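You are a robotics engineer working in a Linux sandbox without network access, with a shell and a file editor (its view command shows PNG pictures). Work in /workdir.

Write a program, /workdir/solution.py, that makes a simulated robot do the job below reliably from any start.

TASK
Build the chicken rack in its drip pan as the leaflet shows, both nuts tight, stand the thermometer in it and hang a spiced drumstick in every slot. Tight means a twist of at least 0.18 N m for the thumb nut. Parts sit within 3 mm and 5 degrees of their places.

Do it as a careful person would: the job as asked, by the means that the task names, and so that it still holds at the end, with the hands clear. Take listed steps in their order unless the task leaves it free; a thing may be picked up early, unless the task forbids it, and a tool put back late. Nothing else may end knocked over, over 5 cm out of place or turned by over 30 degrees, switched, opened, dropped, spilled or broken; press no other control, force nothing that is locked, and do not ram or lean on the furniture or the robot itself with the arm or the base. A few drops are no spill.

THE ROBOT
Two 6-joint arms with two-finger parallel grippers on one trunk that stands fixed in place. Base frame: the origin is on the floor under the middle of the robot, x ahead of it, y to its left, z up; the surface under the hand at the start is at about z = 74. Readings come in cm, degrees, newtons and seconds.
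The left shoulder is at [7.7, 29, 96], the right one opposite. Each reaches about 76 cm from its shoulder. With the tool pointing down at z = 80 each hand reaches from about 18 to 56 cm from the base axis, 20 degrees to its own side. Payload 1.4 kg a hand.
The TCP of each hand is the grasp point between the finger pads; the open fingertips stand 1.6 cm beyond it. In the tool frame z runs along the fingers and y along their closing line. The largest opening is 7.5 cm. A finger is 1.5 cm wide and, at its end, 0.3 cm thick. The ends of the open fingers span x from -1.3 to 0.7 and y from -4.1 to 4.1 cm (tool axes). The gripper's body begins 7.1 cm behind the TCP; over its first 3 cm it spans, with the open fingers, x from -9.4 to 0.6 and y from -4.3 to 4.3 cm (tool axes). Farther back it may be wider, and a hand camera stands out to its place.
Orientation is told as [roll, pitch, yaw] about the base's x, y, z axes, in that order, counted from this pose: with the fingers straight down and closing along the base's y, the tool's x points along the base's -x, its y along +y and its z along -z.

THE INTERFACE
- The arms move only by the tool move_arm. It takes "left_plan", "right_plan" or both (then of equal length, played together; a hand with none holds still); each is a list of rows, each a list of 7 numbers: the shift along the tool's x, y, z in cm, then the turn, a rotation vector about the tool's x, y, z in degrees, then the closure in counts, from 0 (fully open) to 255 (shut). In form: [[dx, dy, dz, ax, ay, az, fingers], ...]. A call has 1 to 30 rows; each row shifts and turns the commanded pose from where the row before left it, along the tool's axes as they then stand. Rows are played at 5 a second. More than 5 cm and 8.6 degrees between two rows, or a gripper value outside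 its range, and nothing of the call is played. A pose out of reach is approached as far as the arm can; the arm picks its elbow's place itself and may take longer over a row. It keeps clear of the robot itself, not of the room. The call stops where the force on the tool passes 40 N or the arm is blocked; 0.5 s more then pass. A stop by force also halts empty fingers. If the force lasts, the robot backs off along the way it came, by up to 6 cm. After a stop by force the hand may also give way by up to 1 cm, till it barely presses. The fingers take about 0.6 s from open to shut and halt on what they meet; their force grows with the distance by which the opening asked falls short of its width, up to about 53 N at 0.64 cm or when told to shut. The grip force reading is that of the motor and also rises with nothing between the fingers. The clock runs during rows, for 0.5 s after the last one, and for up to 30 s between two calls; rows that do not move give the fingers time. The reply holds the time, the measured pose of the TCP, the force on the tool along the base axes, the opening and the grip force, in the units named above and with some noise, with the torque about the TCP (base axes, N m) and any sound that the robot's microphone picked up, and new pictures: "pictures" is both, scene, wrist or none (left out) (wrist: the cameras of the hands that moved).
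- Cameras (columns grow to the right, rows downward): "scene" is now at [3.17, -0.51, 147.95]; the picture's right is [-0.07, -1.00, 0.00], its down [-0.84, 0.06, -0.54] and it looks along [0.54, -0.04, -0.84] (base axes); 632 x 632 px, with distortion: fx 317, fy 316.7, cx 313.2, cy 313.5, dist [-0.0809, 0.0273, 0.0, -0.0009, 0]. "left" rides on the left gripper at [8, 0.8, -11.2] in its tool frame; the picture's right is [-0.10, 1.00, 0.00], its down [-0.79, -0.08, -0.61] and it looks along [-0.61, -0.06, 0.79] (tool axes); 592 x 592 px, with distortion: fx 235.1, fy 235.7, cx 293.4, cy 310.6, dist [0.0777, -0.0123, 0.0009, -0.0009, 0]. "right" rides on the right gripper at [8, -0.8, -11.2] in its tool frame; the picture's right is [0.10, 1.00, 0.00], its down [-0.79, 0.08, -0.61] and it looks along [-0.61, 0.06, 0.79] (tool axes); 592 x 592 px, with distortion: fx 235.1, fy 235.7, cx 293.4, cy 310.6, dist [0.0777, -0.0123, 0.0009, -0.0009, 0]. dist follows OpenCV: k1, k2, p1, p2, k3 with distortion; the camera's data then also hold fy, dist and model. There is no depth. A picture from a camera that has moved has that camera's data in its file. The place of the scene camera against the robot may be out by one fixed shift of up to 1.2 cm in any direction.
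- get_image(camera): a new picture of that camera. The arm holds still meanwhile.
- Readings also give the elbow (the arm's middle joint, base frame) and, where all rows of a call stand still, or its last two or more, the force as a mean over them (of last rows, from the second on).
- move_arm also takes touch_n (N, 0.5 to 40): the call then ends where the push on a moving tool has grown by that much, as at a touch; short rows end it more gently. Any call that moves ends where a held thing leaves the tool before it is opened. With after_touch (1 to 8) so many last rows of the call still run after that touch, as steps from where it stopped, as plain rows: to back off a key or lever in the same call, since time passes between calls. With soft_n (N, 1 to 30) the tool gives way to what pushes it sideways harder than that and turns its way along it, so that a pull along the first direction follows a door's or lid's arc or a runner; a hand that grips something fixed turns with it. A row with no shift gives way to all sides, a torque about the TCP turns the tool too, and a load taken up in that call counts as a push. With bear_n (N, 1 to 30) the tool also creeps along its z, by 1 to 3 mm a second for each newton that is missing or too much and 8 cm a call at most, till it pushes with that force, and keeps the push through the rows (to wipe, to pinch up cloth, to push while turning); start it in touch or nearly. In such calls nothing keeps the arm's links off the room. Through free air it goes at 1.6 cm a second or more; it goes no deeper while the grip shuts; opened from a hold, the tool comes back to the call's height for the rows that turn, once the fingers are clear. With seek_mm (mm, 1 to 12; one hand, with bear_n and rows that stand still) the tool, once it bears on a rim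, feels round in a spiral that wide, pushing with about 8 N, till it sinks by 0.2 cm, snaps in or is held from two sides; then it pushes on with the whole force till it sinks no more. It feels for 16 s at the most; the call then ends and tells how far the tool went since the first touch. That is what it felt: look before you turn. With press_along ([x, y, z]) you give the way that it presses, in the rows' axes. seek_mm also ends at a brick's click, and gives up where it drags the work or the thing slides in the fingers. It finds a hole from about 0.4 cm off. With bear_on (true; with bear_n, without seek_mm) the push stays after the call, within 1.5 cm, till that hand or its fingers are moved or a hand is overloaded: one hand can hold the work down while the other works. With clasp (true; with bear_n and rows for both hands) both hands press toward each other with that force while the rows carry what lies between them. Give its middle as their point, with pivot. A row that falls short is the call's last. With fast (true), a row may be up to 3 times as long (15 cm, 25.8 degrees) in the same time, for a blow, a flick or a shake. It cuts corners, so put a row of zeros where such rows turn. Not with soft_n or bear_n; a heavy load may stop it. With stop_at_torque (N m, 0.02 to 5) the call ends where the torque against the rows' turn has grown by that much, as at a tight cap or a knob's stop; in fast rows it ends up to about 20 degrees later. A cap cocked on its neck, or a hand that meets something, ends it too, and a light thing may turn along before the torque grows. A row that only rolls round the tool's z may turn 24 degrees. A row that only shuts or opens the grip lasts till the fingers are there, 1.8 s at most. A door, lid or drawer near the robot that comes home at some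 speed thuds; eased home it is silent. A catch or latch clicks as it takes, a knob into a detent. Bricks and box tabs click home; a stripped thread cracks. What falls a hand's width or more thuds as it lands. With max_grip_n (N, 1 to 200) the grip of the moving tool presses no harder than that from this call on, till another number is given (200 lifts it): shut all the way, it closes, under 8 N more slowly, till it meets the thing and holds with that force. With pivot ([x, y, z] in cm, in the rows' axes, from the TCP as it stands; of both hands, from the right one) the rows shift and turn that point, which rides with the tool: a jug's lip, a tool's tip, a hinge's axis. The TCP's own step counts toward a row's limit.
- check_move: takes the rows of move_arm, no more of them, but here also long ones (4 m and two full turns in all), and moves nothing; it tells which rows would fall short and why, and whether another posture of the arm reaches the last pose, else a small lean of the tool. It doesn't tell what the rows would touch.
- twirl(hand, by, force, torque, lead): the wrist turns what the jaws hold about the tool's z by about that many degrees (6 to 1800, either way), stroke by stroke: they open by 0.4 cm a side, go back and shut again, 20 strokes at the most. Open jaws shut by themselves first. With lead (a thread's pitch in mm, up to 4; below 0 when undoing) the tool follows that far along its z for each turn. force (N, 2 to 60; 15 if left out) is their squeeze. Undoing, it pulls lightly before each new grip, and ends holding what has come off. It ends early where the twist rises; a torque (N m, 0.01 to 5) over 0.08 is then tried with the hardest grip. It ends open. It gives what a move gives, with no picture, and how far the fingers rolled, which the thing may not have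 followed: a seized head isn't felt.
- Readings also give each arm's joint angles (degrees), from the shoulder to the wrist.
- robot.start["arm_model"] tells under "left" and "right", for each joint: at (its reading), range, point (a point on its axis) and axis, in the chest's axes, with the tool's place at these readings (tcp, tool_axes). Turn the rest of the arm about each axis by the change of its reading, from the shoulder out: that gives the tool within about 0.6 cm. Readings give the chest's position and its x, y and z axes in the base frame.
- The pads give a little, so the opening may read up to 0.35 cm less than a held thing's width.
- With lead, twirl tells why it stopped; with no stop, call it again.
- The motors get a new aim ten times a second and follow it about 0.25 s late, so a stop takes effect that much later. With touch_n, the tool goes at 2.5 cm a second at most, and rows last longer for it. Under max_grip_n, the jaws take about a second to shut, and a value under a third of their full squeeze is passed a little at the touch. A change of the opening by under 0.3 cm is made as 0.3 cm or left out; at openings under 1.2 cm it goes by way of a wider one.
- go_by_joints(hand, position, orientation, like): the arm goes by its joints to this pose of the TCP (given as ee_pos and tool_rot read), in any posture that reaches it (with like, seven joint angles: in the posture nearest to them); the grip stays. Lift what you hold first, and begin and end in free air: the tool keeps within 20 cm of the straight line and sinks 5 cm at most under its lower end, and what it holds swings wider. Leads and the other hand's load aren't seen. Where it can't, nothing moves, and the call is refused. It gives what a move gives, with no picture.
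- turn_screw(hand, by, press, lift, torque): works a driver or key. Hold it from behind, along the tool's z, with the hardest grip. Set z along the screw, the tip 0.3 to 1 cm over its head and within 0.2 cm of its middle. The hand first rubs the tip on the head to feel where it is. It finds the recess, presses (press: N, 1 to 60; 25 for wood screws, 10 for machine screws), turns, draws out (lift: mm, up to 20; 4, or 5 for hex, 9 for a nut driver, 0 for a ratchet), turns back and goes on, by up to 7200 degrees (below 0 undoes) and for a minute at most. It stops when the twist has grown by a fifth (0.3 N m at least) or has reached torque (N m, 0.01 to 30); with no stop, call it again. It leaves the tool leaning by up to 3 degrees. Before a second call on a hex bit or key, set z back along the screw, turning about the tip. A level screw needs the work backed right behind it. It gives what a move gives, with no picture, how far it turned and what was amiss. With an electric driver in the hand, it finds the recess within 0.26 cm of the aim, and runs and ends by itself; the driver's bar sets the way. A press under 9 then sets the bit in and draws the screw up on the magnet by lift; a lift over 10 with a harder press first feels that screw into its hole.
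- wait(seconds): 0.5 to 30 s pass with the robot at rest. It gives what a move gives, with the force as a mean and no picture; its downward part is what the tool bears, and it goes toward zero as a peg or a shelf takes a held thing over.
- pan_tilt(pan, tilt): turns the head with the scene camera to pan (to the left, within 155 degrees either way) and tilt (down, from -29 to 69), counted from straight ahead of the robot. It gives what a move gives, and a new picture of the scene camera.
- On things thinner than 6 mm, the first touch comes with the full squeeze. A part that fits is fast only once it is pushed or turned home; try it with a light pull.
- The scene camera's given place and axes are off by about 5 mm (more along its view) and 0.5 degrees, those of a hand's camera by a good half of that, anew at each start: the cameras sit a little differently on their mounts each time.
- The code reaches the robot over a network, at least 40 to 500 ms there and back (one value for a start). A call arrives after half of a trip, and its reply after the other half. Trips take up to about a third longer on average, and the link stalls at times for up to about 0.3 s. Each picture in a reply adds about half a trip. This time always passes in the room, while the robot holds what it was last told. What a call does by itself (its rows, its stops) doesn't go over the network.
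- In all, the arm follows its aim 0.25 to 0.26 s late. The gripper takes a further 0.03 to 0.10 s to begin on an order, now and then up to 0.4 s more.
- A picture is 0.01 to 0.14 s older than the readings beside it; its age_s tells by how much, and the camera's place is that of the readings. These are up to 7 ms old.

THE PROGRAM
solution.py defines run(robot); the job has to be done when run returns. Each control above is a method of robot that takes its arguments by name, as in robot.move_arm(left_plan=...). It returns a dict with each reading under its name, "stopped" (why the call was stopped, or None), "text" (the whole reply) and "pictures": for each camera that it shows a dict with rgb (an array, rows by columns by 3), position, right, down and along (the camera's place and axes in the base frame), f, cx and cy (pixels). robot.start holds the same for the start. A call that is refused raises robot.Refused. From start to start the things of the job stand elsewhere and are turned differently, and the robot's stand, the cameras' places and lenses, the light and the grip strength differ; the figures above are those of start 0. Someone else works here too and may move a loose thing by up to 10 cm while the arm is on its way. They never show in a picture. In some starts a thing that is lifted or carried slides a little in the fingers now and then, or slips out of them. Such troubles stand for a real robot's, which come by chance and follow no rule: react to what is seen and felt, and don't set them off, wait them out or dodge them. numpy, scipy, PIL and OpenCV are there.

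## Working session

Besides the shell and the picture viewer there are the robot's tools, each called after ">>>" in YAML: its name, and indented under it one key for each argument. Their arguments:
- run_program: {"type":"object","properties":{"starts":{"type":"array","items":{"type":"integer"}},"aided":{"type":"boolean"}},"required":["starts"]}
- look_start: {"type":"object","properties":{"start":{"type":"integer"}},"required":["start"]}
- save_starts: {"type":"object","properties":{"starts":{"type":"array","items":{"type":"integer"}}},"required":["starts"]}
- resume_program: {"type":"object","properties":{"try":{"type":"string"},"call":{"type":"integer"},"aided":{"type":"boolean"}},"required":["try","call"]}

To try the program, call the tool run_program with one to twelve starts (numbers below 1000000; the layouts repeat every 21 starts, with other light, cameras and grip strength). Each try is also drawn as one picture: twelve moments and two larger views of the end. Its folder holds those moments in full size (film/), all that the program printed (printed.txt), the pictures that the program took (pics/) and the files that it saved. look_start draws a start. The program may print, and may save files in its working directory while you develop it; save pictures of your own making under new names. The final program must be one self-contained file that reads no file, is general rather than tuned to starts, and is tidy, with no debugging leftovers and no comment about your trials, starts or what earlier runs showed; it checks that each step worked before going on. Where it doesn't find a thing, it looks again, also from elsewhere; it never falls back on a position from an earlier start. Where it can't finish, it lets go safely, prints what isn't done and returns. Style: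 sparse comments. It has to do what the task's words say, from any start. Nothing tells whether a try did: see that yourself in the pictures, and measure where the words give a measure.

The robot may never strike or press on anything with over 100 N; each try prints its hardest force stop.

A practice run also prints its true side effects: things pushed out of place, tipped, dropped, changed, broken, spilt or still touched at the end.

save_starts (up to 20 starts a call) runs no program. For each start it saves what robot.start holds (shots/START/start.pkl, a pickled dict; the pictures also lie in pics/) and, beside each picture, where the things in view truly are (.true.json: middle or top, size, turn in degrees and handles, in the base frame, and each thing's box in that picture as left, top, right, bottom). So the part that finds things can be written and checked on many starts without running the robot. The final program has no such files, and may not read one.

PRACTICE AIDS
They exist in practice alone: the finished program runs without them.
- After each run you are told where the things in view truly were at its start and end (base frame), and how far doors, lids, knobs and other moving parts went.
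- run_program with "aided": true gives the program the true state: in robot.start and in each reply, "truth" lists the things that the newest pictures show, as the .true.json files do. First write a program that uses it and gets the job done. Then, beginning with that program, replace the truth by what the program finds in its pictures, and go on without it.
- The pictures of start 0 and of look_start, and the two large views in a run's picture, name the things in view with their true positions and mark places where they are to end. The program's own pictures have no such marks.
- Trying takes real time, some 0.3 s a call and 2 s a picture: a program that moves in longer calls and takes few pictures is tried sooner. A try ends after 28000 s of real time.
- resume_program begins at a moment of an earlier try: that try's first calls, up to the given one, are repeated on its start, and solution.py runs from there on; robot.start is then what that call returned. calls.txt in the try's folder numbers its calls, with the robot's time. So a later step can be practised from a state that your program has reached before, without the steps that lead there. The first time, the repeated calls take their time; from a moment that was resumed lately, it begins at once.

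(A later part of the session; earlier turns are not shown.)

```bash
cd /workdir; ls; ls src v; wc -l src/*.py v/*.py
```

```text
pics
runs
shots
solution.py
src
start0
v
src:
a_geom.py
b_shape.py
base0.py
c_parts.py
d_arm.py
e_vision.py
f_world.py

v:
a.png
crops.py
hyst.py
lay.py
lib.py
m0.png
m1.png
m_fing.py
m_grip.py
m_grip2.py
m_pan.py
m_rail.py
m_room.py
m_up.py
m_up2.py
meas.py
mont.py
old_shape.py
t1.py
up.pkl
   80 src/a_geom.py
  140 src/b_shape.py
   78 src/base0.py
  164 src/c_parts.py
  108 src/d_arm.py
  110 src/e_vision.py
  343 src/f_world.py
   11 v/crops.py
   15 v/hyst.py
   12 v/lay.py
   24 v/lib.py
   36 v/m_fing.py
   15 v/m_grip.py
   12 v/m_grip2.py
   21 v/m_pan.py
   22 v/m_rail.py
   29 v/m_room.py
   45 v/m_up.py
   10 v/m_up2.py
  118 v/meas.py
   16 v/mont.py
  124 v/old_shape.py
   19 v/t1.py
 1552 total
```

```bash
cd /workdir; cat src/a_geom.py src/b_shape.py src/c_parts.py
```

```text
import functools
import math

import cv2
import numpy as np
from scipy.linalg import block_diag
from scipy.spatial import ConvexHull

TABLE = 74.0
HANDS = ('left', 'right')
SIDE = {'left': 1, 'right': -1}
X, Y, Z = np.eye(3)
DOWN = np.diag([-1.0, 1.0, -1.0])


# ---------------------------------------------------------------- geometry (cm, degrees)

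def norm(v):
    return float(np.linalg.norm(v))


def unit(v):
    v = np.asarray(v, float)
    return v / (np.linalg.norm(v, axis=-1, keepdims=True) + 1e-12)


def Rx(a):
    c, s = math.cos(math.radians(a)), math.sin(math.radians(a))
    return np.array([[1, 0, 0], [0, c, -s], [0, s, c]])


def Ry(a):
    c, s = math.cos(math.radians(a)), math.sin(math.radians(a))
    return np.array([[c, 0, s], [0, 1, 0], [-s, 0, c]])


def Rz(a):
    c, s = math.cos(math.radians(a)), math.sin(math.radians(a))
    return np.array([[c, -s, 0], [s, c, 0], [0, 0, 1]])


def turn(v):
    return cv2.Rodrigues(np.radians(np.asarray(v, float)))[0]


def turn_of(R):
    return np.degrees(cv2.Rodrigues(np.ascontiguousarray(R[:3, :3]))[0].ravel())


def pose(p=(0, 0, 0), R=None):
    T = np.eye(4)
    T[:3, 3] = p
    if R is not None:
        T[:3, :3] = R
    return T


def inv(T):
    return pose(-T[:3, :3].T @ T[:3, 3], T[:3, :3].T)


def apply(T, P):
    return np.asarray(P, float) @ T[:3, :3].T + T[:3, 3]


def shifted(T, v):
    return pose(T[:3, 3] + v, T[:3, :3])


def heading(v):
    return math.degrees(math.atan2(v[1], v[0]))


def wrap(a, period=360.0):
    return (a + period / 2) % period - period / 2


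def angle(u, v):
    return math.degrees(math.acos(np.clip(unit(u) @ unit(v), -1, 1)))


# ---------------------------------------------------------------- shapes

ANY, DARK, ORANGE, METAL, BRIGHT = range(5)
RIM, FACE = range(2)


class Shape:
    """Edges that show in a picture, convex solids that hide them or can be hit, and balls that can hit."""

    def __init__(self, step=0.4, rough=0.015):
        self.step = step
        self.rough = rough
        self.edges = np.zeros((0, 14))
        self.smooth = np.zeros((0, 6))
        self.solids = []
        self.balls = np.zeros((0, 4))

    def solid(self, points):
        points = np.asarray(points, float)
        planes = np.unique(ConvexHull(points).equations.round(5), axis=0)
        middle = (points.min(0) + points.max(0)) / 2
        self.solids.append((planes, middle, np.linalg.norm(points - middle, axis=1).max(), points))

    def edge(self, a, b, n1, n2, look, shows):
        """An edge between two faces; it shows on the RIM of the body, or when the second FACE does."""
        a, b = np.asarray(a, float), np.asarray(b, float)
        n = max(1, round(norm(b - a) / self.step))
        t = (np.arange(n)[:, None] + 0.5) / n
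        rest = np.r_[(b - a) / n, n1, n2, look, shows]
        self.edges = np.vstack([self.edges, np.c_[a + t * (b - a), np.tile(rest, (n, 1))]])

    def face(self, outline, z, up, look, shows=FACE):
        """A level face whose outline runs anticlockwise."""
        P = np.c_[np.asarray(outline, float), np.full(len(outline), z)]
        for a, b in zip(P, np.roll(P, -1, 0)):
            self.edge(a, b, unit(np.cross(b - a, Z)), up * Z, look, shows)

    def corners(self, outline, z0, z1, look):
        P = np.c_[np.asarray(outline, float), np.zeros(len(outline))]
        N = unit(np.cross(np.roll(P, -1, 0) - P, Z))
        for i, p in enumerate(P):
            self.edge(p + z0 * Z, p + z1 * Z, N[i - 1], N[i], look, RIM)

    def block(self, x0, x1, y0, y1, z0, z1):
        self.solid([(x, y, z) for x in (x0, x1) for y in (y0, y1) for z in (z0, z1)])

    def plate(self, x0, x1, y0, y1, z0, z1, look=METAL):
        """A box whose sides mirror the ground, so that only its level faces show."""
        self.face(rectangle(x0, x1, y0, y1), z1, 1, look)
        self.face(rectangle(x0, x1, y0, y1), z0, -1, look)
        self.block(x0, x1, y0, y1, z0, z1)

    def box(self, x0, x1, y0, y1, z0, z1, look):
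        self.face(rectangle(x0, x1, y0, y1), z1, 1, look, RIM)
        self.face(rectangle(x0, x1, y0, y1), z0, -1, look, RIM)
        self.corners(rectangle(x0, x1, y0, y1), z0, z1, look)
        self.block(x0, x1, y0, y1, z0, z1)

    def ring(self, x, r, z, out, up, look, shows=FACE):
        n = max(14, round(6.3 * r / self.step))
        u = circle(n)
        rest = np.tile(np.r_[up * Z, look, shows], (n, 1))
        self.edges = np.vstack([self.edges, np.c_[x * X + r * u + z * Z, np.cross(Z, u) * 6.3 * r / n, out * u, rest]])

    def lathe(self, profile, look):
        """A smooth surface about the z axis, from (radius, z) pairs with z rising."""
        p = np.asarray(profile, float)
        d = np.diff(p, axis=0)
        rows = np.c_[(p[1:] + p[:-1]) / 2, unit(d)[:, ::-1] * [1, -1], np.hypot(*d.T), np.full(len(d), look)]
        self.smooth = np.vstack([self.smooth, rows])

    def round_solid(self, profile, sides=12):
        self.solid(np.vstack([r * circle(sides) + z * Z for r, z in profile]))

    def cylinder(self, r, z0, z1, look, shows=FACE):
        self.ring(0, r, z1, 1, 1, look, shows)
        self.ring(0, r, z0, 1, -1, look, shows)
        self.lathe([(r, z) for z in np.linspace(z0, z1, 2 + round((z1 - z0) / 0.3))], look)
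        self.round_solid([(r, z0), (r, z1)])

    def beads(self, a, b, count, r):
        self.balls = np.vstack([self.balls, np.c_[np.linspace(a, b, count), np.full(count, r)]])

    def outline(self, eye):
        """Edge points that face the eye: place, piece of edge, outward direction, look."""
        E = self.edges
        ray = unit(eye - E[:, :3])
        a, b = (ray * E[:, 6:9]).sum(1), (ray * E[:, 9:12]).sum(1)
        rim = a * b < 0
        keep = np.where(E[:, 13] == FACE, b > 0.04, rim)
        rows = [np.c_[E[:, :6], E[:, 6:9] + rim[:, None] * E[:, 9:12], E[:, 12]][keep]]
        r, z, nr, nz, length, look = self.smooth.T
        c = (nr * r + nz * (z - eye[2])) / (nr * math.hypot(eye[0], eye[1]) + 1e-9)
        for sign in (1, -1) if len(r) else ():
            t = math.atan2(eye[1], eye[0]) + sign * np.arccos(np.clip(c, -1, 1))
            u = np.c_[np.cos(t), np.sin(t), 0 * t]
            P = r[:, None] * u + np.outer(z, Z)
            N = nr[:, None] * u + np.outer(nz, Z)
            rows.append(np.c_[P, unit(np.cross(N, eye - P)) * length[:, None], N, look][abs(c) < 1])
        return np.vstack(rows)

    def hides(self, eye, P, grow=-0.015):
        D = P - eye
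        length = np.linalg.norm(D, axis=1)
        hidden = np.zeros(len(P), bool)
        for planes, middle, radius, _ in self.solids:
            t = np.clip(D @ (middle - eye) / length ** 2, 0, 1)
            near = np.flatnonzero(~hidden & (np.linalg.norm(eye + t[:, None] * D - middle, axis=1) < radius + grow))
            if len(near):
                gap = planes[:, :3] @ eye + planes[:, 3] - grow
                rate = D[near] @ planes[:, :3].T + 1e-12
                t = -gap / rate
                enter = np.where(rate < 0, t, 0).max(1)
                leave = np.where(rate > 0, t, 1).min(1)
                hidden[near] = np.minimum(leave, 1) > np.maximum(enter, 0)
        return hidden

    def distance(self, P, within=5.0):
        best = np.full(len(P), within)
        for planes, middle, radius, _ in self.solids:
            near = np.flatnonzero(((P - middle) ** 2).sum(1) < (radius + within) ** 2)
            if len(near):
                best[near] = np.minimum(best[near], (P[near] @ planes[:, :3].T + planes[:, 3]).max(1))
        return best


def circle(n):
    t = (np.arange(n) + 0.5) * 2 * math.pi / n
    return np.c_[np.cos(t), np.sin(t), np.zeros(n)]


def rectangle(x0, x1, y0, y1):
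    x0, x1, y0, y1 = *sorted((x0, x1)), *sorted((y0, y1))
    return [(x0, y0), (x1, y0), (x1, y1), (x0, y1)]


def arc(x, y, r, a0, a1, n=3):
    return [(x + r * math.cos(a), y + r * math.sin(a)) for a in np.radians(np.linspace(a0, a1, n + 1))]


# ---------------------------------------------------------------- the parts

SPAN = 13.4
FLOOR = 0.35
FOOT = 1.2
SHOULDER = 14.8
STUD_TOP = 16.4
PLATE = 0.3
SLOTS = [4.6 * k for k in range(-2, 3)]
SLOT_END = 2.5
BOARD = 0.6
KNOB = 4.95
DRUM_PROFILE = np.array([
    (0, 0), (.73, .12), (1.2, .45), (1.63, 1), (1.87, 1.8), (1.92, 2.8), (1.88, 4), (1.67, 5), (1.32, 6), (.99, 7),
    (.69, 8), (.62, 8.8), (.62, 9.6), (.68, 10.15), (1.02, 10.3), (1.13, 10.6), (1.05, 11), (.7, 11.35), (0, 11.5),
]) - [0, 5.75]


def mirrored(half):
    return half + [(-x, -y) for x, y in half]


def pan_shape():
    s = Shape()
    s.face(mirrored(arc(14.85, 6.85, 1.15, 0, 90) + arc(-14.85, 6.85, 1.15, 90, 180)), 1.9, 1, METAL)
    s.block(-15.8, 15.8, -7.8, 7.8, 0, FLOOR - 0.05)
    for a in (1, -1):
        s.block(a * 15.6, a * 15.9, -7.3, 7.3, 0, 1.93)
        s.block(-15.3, 15.3, a * 7.6, a * 7.9, 0, 1.93)
        for b in (1, -1):
            s.box(a * SPAN - 1.8, a * SPAN + 1.8, b * 5.08, b * 5.44, FLOOR, 1.0, DARK)
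            for c in (1, -1):
                s.box(a * SPAN + c * 1.48, a * SPAN + c * 1.82, b * 1.48, b * 5.42, FLOOR, 1.0, DARK)
    inside = s.distance(s.edges[:, :3] + 0.1 * s.edges[:, 6:9] - 0.1 * s.edges[:, 11:12] * Z) < 0
    by_wall = (s.edges[:, 12] == DARK) & (abs(s.edges[:, 0]) > SPAN + 1.75)
    s.edges = s.edges[~inside & ~by_wall]
    return s


def upright_shape():
    s = Shape(0.3)
    s.plate(-1.4, 1.4, -5, 5, 0, FOOT)
    s.plate(-1.1, 1.1, -2, 2, SHOULDER - 0.4, SHOULDER)
    s.corners(rectangle(-0.5, 0.5, -1.1, 1.1), 2.2, SHOULDER - 0.4, METAL)
    s.block(-0.5, 0.5, -1.1, 1.1, FOOT, SHOULDER - 0.4)
    s.cylinder(0.25, SHOULDER, STUD_TOP, ANY)
    s.beads((0, 0, 15.2), (0, 0, 16.1), 2, 0.3)
    for a in (1, -1):
        for b in (1, -1):
            s.plate(a * 0.5, a * 1.4, b * 0.7, b * 1.1, FOOT, 2.2, ANY)
        s.beads((a * 0.85, -4.5, 0.6), (a * 0.85, 4.5, 0.6), 9, 0.6)
        s.beads((0, a * 0.6, 2), (0, a * 0.6, 14), 10, 0.6)
        s.beads((a * 0.8, -1.7, 14.6), (a * 0.8, 1.7, 14.6), 3, 0.3)
    return s


def brace_shape():
    s = Shape(0.3)
    s.plate(-12.85, 12.85, -0.6, 0.6, -0.6, 0.6)
    s.beads((-12.25, 0, 0), (12.25, 0, 0), 25, 0.6)
    return s


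def rail_shape():
    s = Shape(0.3)
    half = arc(14.2, 4.2, 0.8, 0, 90)
    for x in SLOTS[::-1]:
        half += [(x + 1.2, 5), (x + 0.79, 4.3)] + arc(x + 0.3, SLOT_END + 0.5, 0.49, 0, -90)
        half += arc(x - 0.3, SLOT_END + 0.5, 0.49, -90, -180) + [(x - 0.79, 4.3), (x - 1.2, 5)]
    half += arc(-14.2, 4.2, 0.8, 90, 180)
    ends = [-15] + [x + d for x in SLOTS for d in (-0.85, 0.85)] + [15]
    for x0, x1 in zip(ends[::2], ends[1::2]):
        tooth = rectangle(x0, x1, -4.2, 4.2) + rectangle(x0 + 0.7, x1 - 0.7, -5, 5)
        s.solid([(x, y, z) for x, y in tooth for z in (0, PLATE)])
    s.block(-11, 11, -SLOT_END, SLOT_END, 0, PLATE)
    s.cylinder(1.0, PLATE, 2.0, ANY)
    for z, up in ((PLATE, 1), (0, -1)):
        s.face(mirrored(half), z, up, METAL)
        for a in (1, -1):
            s.ring(a * SPAN, 0.35, z, -1, up, METAL)
    for a in (1, -1):
        s.plate(a * 2, a * 10, -0.4, 0.4, PLATE, 1.7, ANY)
    for y in (-4.8, -2.4, 0, 2.4, 4.8):
        s.beads((-14.8, y, 0.2), (14.8, y, 0.2), 16, 0.2)
    return s


def nut_shape():
    s = Shape(0.25)
    s.cylinder(1.5, 0.9, 1.8, DARK, RIM)
    s.cylinder(0.7, 0, 0.9, DARK, RIM)
    s.beads((0, 0, 0.6), (0, 0, 0.6), 1, 0.6)
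    s.balls = np.vstack([s.balls, np.c_[1.05 * circle(8) + 1.35 * Z, np.full(8, 0.45)]])
    return s


def thermometer_shape():
    s = Shape(0.3)
    s.cylinder(1.8, 2.95, 4.15, METAL, RIM)
    s.lathe([(0.17, z) for z in np.linspace(-3.7, 2.9, 18)], METAL)
    s.round_solid([(0.15, -4.15), (0.15, 2.95)], 6)
    s.beads((0, 0, -4), (0, 0, 2), 8, 0.17)
    s.balls = np.vstack([s.balls, np.c_[1.2 * circle(8) + 3.55 * Z, np.full(8, 0.6)]])
    return s


def drumstick_shape():
    s = Shape(rough=0.1)
    n = len(DRUM_PROFILE)
    s.lathe(np.c_[tuple(np.interp(np.arange(0, n - 0.9, 0.5), range(n), v) for v in DRUM_PROFILE.T)], ORANGE)
    for part in ([1, 3, 4, 6, 7, 10], [10, 13], [14, 15, 16, 17]):
        s.round_solid(DRUM_PROFILE[part] * [0.9 if len(part) == 2 else 0.97, 1], 8)
    for z, r in ((-3.9, 1.9), (-1.9, 1.9), (0, 1.4), (1.4, 1.0), (2.6, 0.65), (3.7, 0.62)):
        s.beads((0, 0, z), (0, 0, z), 1, r)
    s.balls = np.vstack([s.balls, np.c_[0.65 * circle(6) + 5.0 * Z, np.full(6, 0.5)]])
    return s


def board_shape():
    s = Shape(0.7, 0.04)
    s.plate(-17.5, 17.5, -7, 7, 0, BOARD, BRIGHT)
    return s


def block_shape():
    s = Shape(0.5, 0.03)
    s.box(-2.5, 2.5, -2.5, 2.5, 0, 5.5, ANY)
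    return s


def leaflet_shape():
    s = Shape(1.0, 0.06)
    up, front = Ry(-60) @ X, Ry(-60) @ Z
    a, b = np.array([0, 21, 0.45]), np.array([0, -21, 0.45])
    s.edge(a, b, -up, front, BRIGHT, FACE)
    s.edge(a, a + 30 * up, Y, front, BRIGHT, FACE)
    s.edge(b, b + 30 * up, -Y, front, BRIGHT, FACE)
    s.solid([p + d for p in (a, b) for d in (0 * X, 30 * up, 16 * X)])
    return s


def table_shape():
    """The table top, with the counter that overhangs its far side."""
    s = Shape(1.5, 0.3)
    s.face(rectangle(-35, 35, -52, 52), 0, 1, ANY)
    s.edges = s.edges[(abs(s.edges[:, 0]) < 32) | (abs(s.edges[:, 1]) < 49)]
    s.block(-35, 35, -52, 52, -3, 0)
    s.block(9, 60, -80, 80, 38, 45)
    return s


def stand_shape():
    s = Shape()
    s.block(-15, 15.3, -40.3, 40.3, 70, 91)
    s.block(-4, 4, -4, 4, 90, 160)
    return s


SHAPES = {'pan': pan_shape(), 'upright': upright_shape(), 'brace': brace_shape(), 'rail': rail_shape(),
          'nut': nut_shape(), 'thermometer': thermometer_shape(), 'drumstick': drumstick_shape(),
          'board': board_shape(), 'block': block_shape(), 'leaflet': leaflet_shape(), 'table': table_shape()}
STAND = stand_shape()
```

```bash
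cd /workdir; cat src/d_arm.py src/e_vision.py
```

```text
# ---------------------------------------------------------------- the arms

UPPER, FORE, WRIST, BEND = 26.4, 25.22, 7.4, 13.77
TCP = np.array([4.4, 0, 16.65])
LIMITS = np.array([(-110, 110), (-45, 110), (24, 149), (-85, 85), (10, 170), (-115, 115)], float)
OPEN = 7.5
TIP = 1.6


def shoulder(hand):
    return np.array([6, 30 * SIDE[hand], 96.0])


def chain(hand, q):
    """The tool's pose, and a point on each joint's axis with its direction."""
    s = SIDE[hand]
    A = Rz(-s * q[0])
    B = A @ Ry(q[1] + q[2] + q[3] - 180)
    R = B @ Rx(s * (q[4] - 90)) @ Rz(s * q[5]) @ DOWN
    p1 = shoulder(hand)
    p2 = p1 + 2 * A[:, 0]
    p3 = p2 + UPPER * A @ Ry(q[1])[:, 2]
    p4 = p3 + FORE * A @ Ry(q[1] + q[2] - BEND)[:, 2]
    p5 = p4 - WRIST * B[:, 2]
    axes = np.array([-s * Z, A[:, 1], A[:, 1], A[:, 1], s * B[:, 0], -s * R[:, 2]])
    return pose(p5 + R @ TCP, R), np.array([p1, p2, p3, p4, p5, p5]), axes


def forward(hand, q):
    return chain(hand, q)[0]


def inverse(hand, T, strict=True):
    s = SIDE[hand]
    w = T[:3, 3] - T[:3, :3] @ TCP - shoulder(hand)
    M = Rz(-heading(w)) @ T[:3, :3] @ DOWN
    a = math.atan2(M[0, 2], M[2, 2])
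    r, z = math.hypot(w[0], w[1]) - 2 + WRIST * math.sin(a), w[2] + WRIST * math.cos(a)
    k = (r * r + z * z - UPPER ** 2 - FORE ** 2) / (2 * UPPER * FORE)
    e = math.acos(max(-1, min(1, k)))
    q2 = math.degrees(math.atan2(r, z) - math.atan2(FORE * math.sin(e), UPPER + FORE * math.cos(e)))
    q3 = math.degrees(e) + BEND
    q = np.array([-s * heading(w), q2, q3, math.degrees(a) + 180 - q2 - q3,
                  90 - s * math.degrees(math.asin(max(-1, min(1, M[1, 2])))),
                  s * math.degrees(math.atan2(M[1, 0], M[1, 1]))])
    return None if strict and spare(q) < 0 else q


def spare(q):
    return min((q - LIMITS[:, 0]).min(), (LIMITS[:, 1] - q).min())


def jacobian(hand, q, point):
    """Shift of a point on the tool and turn of the tool, in base axes, for a degree of each joint."""
    _, points, axes = chain(hand, q)
    return np.r_[np.radians(np.cross(axes, point - points)).T, axes.T]


def weight_torque(hand, q, load=0.0):
    """What gravity does to each joint, in N m."""
    T, points, axes = chain(hand, q)
    masses = [(1, 1.4, (points[1] + points[2]) / 2), (2, 0.9, (points[2] + points[3]) / 2), (3, 0.45, points[4]),
              (4, 0.4, points[4]), (5, 0.6, apply(T, [-4.3, 0, -9])), (5, load, T[:3, 3])]
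    torque = np.zeros(6)
    for last, mass, at in masses:
        arm = at - points[:last + 1]
        torque[:last + 1] += 0.0981 * mass * (arm[:, 0] * axes[:last + 1, 1] - arm[:, 1] * axes[:last + 1, 0])
    return torque


@functools.lru_cache(maxsize=None)
def gripper_shape(width):
    s = Shape(0.25)
    for a in (1, -1):
        def at(x, y, z):
            return np.array([x, a * (y + width / 2), z])
        s.edge(at(0.567, 0.277, TIP), at(0.615, 0.736, -1.12), a * Y, X, DARK, FACE)
        s.edge(at(0.615, 0.736, -1.12), at(0.648, 2.32, -5), a * Y, X, DARK, FACE)
        s.edge(at(-0.6, -0.03, TIP), at(-5.23, 0.22, -3.72), -a * Y, X, DARK, FACE)
        s.edge(at(0.567, -0.03, TIP), at(0.567, 0.277, TIP), Z, X, DARK, FACE)
        s.solid([at(x, y, TIP) for x in (-0.6, 0.57) for y in (0, 0.28)]
                + [at(x, y, -6) for x in (-7.4, 0.65) for y in (0.3, 2.8)])
        for x, y, z, r in [(0.35, 0.15, 1.35, 0.25), (-0.45, 0.15, 1.35, 0.25), (0.3, 0.25, 0.5, 0.3),
                           (-1.2, 0.25, 0.5, 0.3), (0.25, 0.35, -0.5, 0.35), (-2, 0.35, -0.5, 0.4),
                           (0.1, 0.6, -1.7, 0.5), (-3, 0.6, -1.8, 0.55), (-1.4, 0.6, -1.8, 0.55),
                           (-0.2, 1, -3.2, 0.8), (-4, 1, -3.3, 0.9), (-0.6, 1.5, -5.2, 1.3), (-3, 1.5, -5.2, 1.3),
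                           (-5.6, 1.5, -5.2, 1.3), (-8, 1.4, -6.8, 1.4)]:
            s.beads(at(x, y, z), at(x, y, z), 1, r)
    half = max(4.3, width / 2 + 2.8)
    s.block(-9.4, 0.65, -half, half, -7.2, -5.4)
    s.block(-9.4, 0.4, -4.5, 4.5, -8.7, -7.1)
    s.solid([p + [-4.4, 0, z] for p in 3.1 * circle(10) for z in (-8.5, -20)])
    for x in (-1, -4.4, -7.8):
        s.beads((x, -3, -7.3), (x, 3, -7.3), 3, 1.7)
    s.beads((-4.4, 0, -11), (-4.4, 0, -17), 3, 3.3)
    s.beads((0, 0, -12.1), (6, 0, -12.1), 4, 1.1)
    s.beads((8.7, 0, -12.1), (8.7, 0, -12.1), 1, 2.2)
    return s


def arm_balls(hand, points, axes):
    t = np.array([[0.2], [0.4], [0.6], [0.8], [1.0]])
    out = SIDE[hand] * axes[4]
    centres = np.r_[points[1] + t * (points[2] - points[1]), points[2] + t * (points[3] - points[2]),
                    [points[4] + 5.5 * out, (points[3] + points[4]) / 2 + 3 * out]]
    return np.c_[centres, [4, 4, 4, 4.5, 6.5, 7.5, 6.5, 5.5, 4.5, 4.3, 4, 3.5]]


# ---------------------------------------------------------------- pictures

def camera_pose(picture):
    u, _, vt = np.linalg.svd(np.c_[picture['right'], picture['down'], picture['along']])
    return pose(picture['position'], u @ vt)


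def ramp(v, low, high):
    return np.clip((v - low) / (high - low), 0, 1)


class View:
    def __init__(self, camera, picture):
        self.camera = camera
        self.told = camera_pose(picture)
        self.f = np.array([picture['f'], picture.get('fy', picture['f'])])
        self.centre = np.array([picture['cx'], picture['cy']])
        self.dist = np.asarray(picture.get('dist', np.zeros(5)), float)
        rgb = np.asarray(picture['rgb'], np.float32)
        self.size = np.array(rgb.shape[1::-1])
        few = rgb[::4, ::4].reshape(-1, 3)
        pale = few[few.min(1) >= np.percentile(few.min(1), 88)]
        white = np.median(pale, axis=0) + 1
        self.rgb = cv2.GaussianBlur(rgb * (white.mean() / white) * min(200 / white.mean(), 1.8), (0, 0), 0.7)
        self.maps = {}

    def project(self, P):
        """From the camera's frame to pixels."""
        k1, k2, p1, p2 = self.dist[:4]
        z = np.maximum(P[..., 2], 0.5)
        x, y = np.clip(P[..., 0] / z, -1.6, 1.6), np.clip(P[..., 1] / z, -1.6, 1.6)
        r = x * x + y * y
        g = 1 + r * (k1 + r * k2) + 2 * (p1 * y + p2 * x)
        return np.stack([x * g + p2 * r, y * g + p1 * r], -1) * self.f + self.centre

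    def slope(self, P):
        """Pixels, and how they follow each point's shift."""
        uv = self.project(P)
        return uv, np.stack([self.project(P + 1e-3 * e) - uv for e in (X, Y, Z)], -1) * 1e3

    def inside(self, P, margin=3):
        uv = self.project(P)
        return (P[..., 2] > 2) & (uv >= margin).all(-1) & (uv < self.size - 1 - margin).all(-1)

    def at(self, image, uv):
        ij = np.clip((uv + 0.5).astype(int), 0, self.size - 1)
        return image[ij[..., 1], ij[..., 0]]

    def colour(self, name):
        """How far each pixel has that colour, from 0 to 1."""
        if name not in self.maps:
            r, g, b = np.log(self.rgb + 12).transpose(2, 0, 1)
            light = self.rgb.mean(2)
            grey = ramp(r - b, 0.5, 0.2)
            self.maps.update(grey=grey * ramp(light, 35, 75), white=grey * ramp(light, 80, 150),
                             black=ramp(r - b, 0.45, 0.2) * ramp(light, 95, 60),
                             orange=ramp(r - g, 0.38, 0.52) * ramp(self.rgb[..., 0], 70, 120),
                             yellow=ramp(g - b - 0.5 * (r - g), 0.3, 0.5) * ramp(r - g, 0.5, 0.38))
        return self.maps[name]

    def edge_field(self, blur):
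        """Per pixel: the doubled direction of edges, and the ways in which light and redness grow."""
        if 'edges' not in self.maps:
            def soft(image, floor):
                g = np.dstack([cv2.Sobel(image, -1, 1, 0), cv2.Sobel(image, -1, 0, 1)]) / 8
                size = np.hypot(g[..., 0], g[..., 1])
                return g / (cv2.dilate(size, np.ones((3, 3))) + floor)[..., None]
            logs = np.log(self.rgb + 20)
            light = soft(logs @ np.float32([0.2, 0.3, 0.5]), 0.06)
            red = soft(cv2.GaussianBlur(logs[..., 0] - logs[..., 1], (0, 0), 0.8), 0.04)
            x, y = light[..., 0], light[..., 1]
            self.maps['edges'] = np.dstack([x * x - y * y, 2 * x * y, light * np.hypot(x, y)[..., None], red])
        if blur not in self.maps:
            self.maps[blur] = cv2.GaussianBlur(self.maps['edges'], (0, 0), blur) * max(1.0, 0.9 * blur)
        return self.maps[blur]

    def find_edges(self, uv, normal, look, reach):
        """The likeliest edge along each outward normal: its offset in pixels, and how clear it is."""
        far = math.ceil(reach.max()) + 1.5
        s = np.arange(-far, far + 0.1, 0.5)
        line = uv[:, None] + s[:, None] * normal[:, None]
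        along = (normal[:, ::-1] * [1.3, -1.3])[:, None]
        profile = sum(cv2.remap(self.rgb, (line + k * along).astype(np.float32), None, cv2.INTER_LINEAR,
                                borderMode=cv2.BORDER_REPLICATE) for k in (-1, 0, 1)) / 3
        step = profile[:, 2:] - profile[:, :-2]
        logs = np.log(profile + 12)
        ratio = logs[:, 2:] - logs[:, :-2]
        size, level = np.linalg.norm(step, axis=2) / 1.73, profile[:, 1:-1].mean(2)
        lighter, look, s = step.sum(2) > 0, look[:, None], s[2:-2]
        suits = np.select([look == DARK, look == BRIGHT, look == ORANGE, look == METAL],
                          [lighter * (0.15 + 0.85 * ramp(level - 2 * size, 110, 50)), ~lighter,
                           ramp(ratio[..., 1] - ratio[..., 0], 0.005, 0.04),
                           0.25 + 0.75 * ramp(ratio[..., 0] - ratio[..., 2], -0.03, 0.03)], 1.0)
        clear = (suits * size / (level + 60))[:, 1:-1] / 0.03
        peak = (size[:, 1:-1] >= size[:, 2:]) & (size[:, 1:-1] > size[:, :-2]) & (abs(s) <= reach[:, None])
        score = peak * clear ** 2 / (1 + clear) ** 1.5 * np.exp(-(s / reach[:, None]) ** 2)
        i, rows = score.argmax(1), np.arange(len(uv))
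        a, b, c = size[rows, i], size[rows, i + 1], size[rows, i + 2]
        offset = s[i] + 0.25 * np.clip((a - c) / (a - 2 * b + c - 1e-6), -1, 1)
        return offset, peak[rows, i] * ramp(clear[rows, i], 0.25, 1.2)


def field_weights(normal, look):
    """What to multiply the edge field with, for edges of that look and outward normal."""
    x, y = normal.T
    light = np.select([look == DARK, look == BRIGHT, look == METAL], [0.7, -0.7, -0.3])[:, None]
    red = -1.0 * (look == ORANGE)[:, None]
    return np.c_[np.c_[x * x - y * y, 2 * x * y] * (1 - abs(light) - abs(red)), normal * light, normal * red]
```

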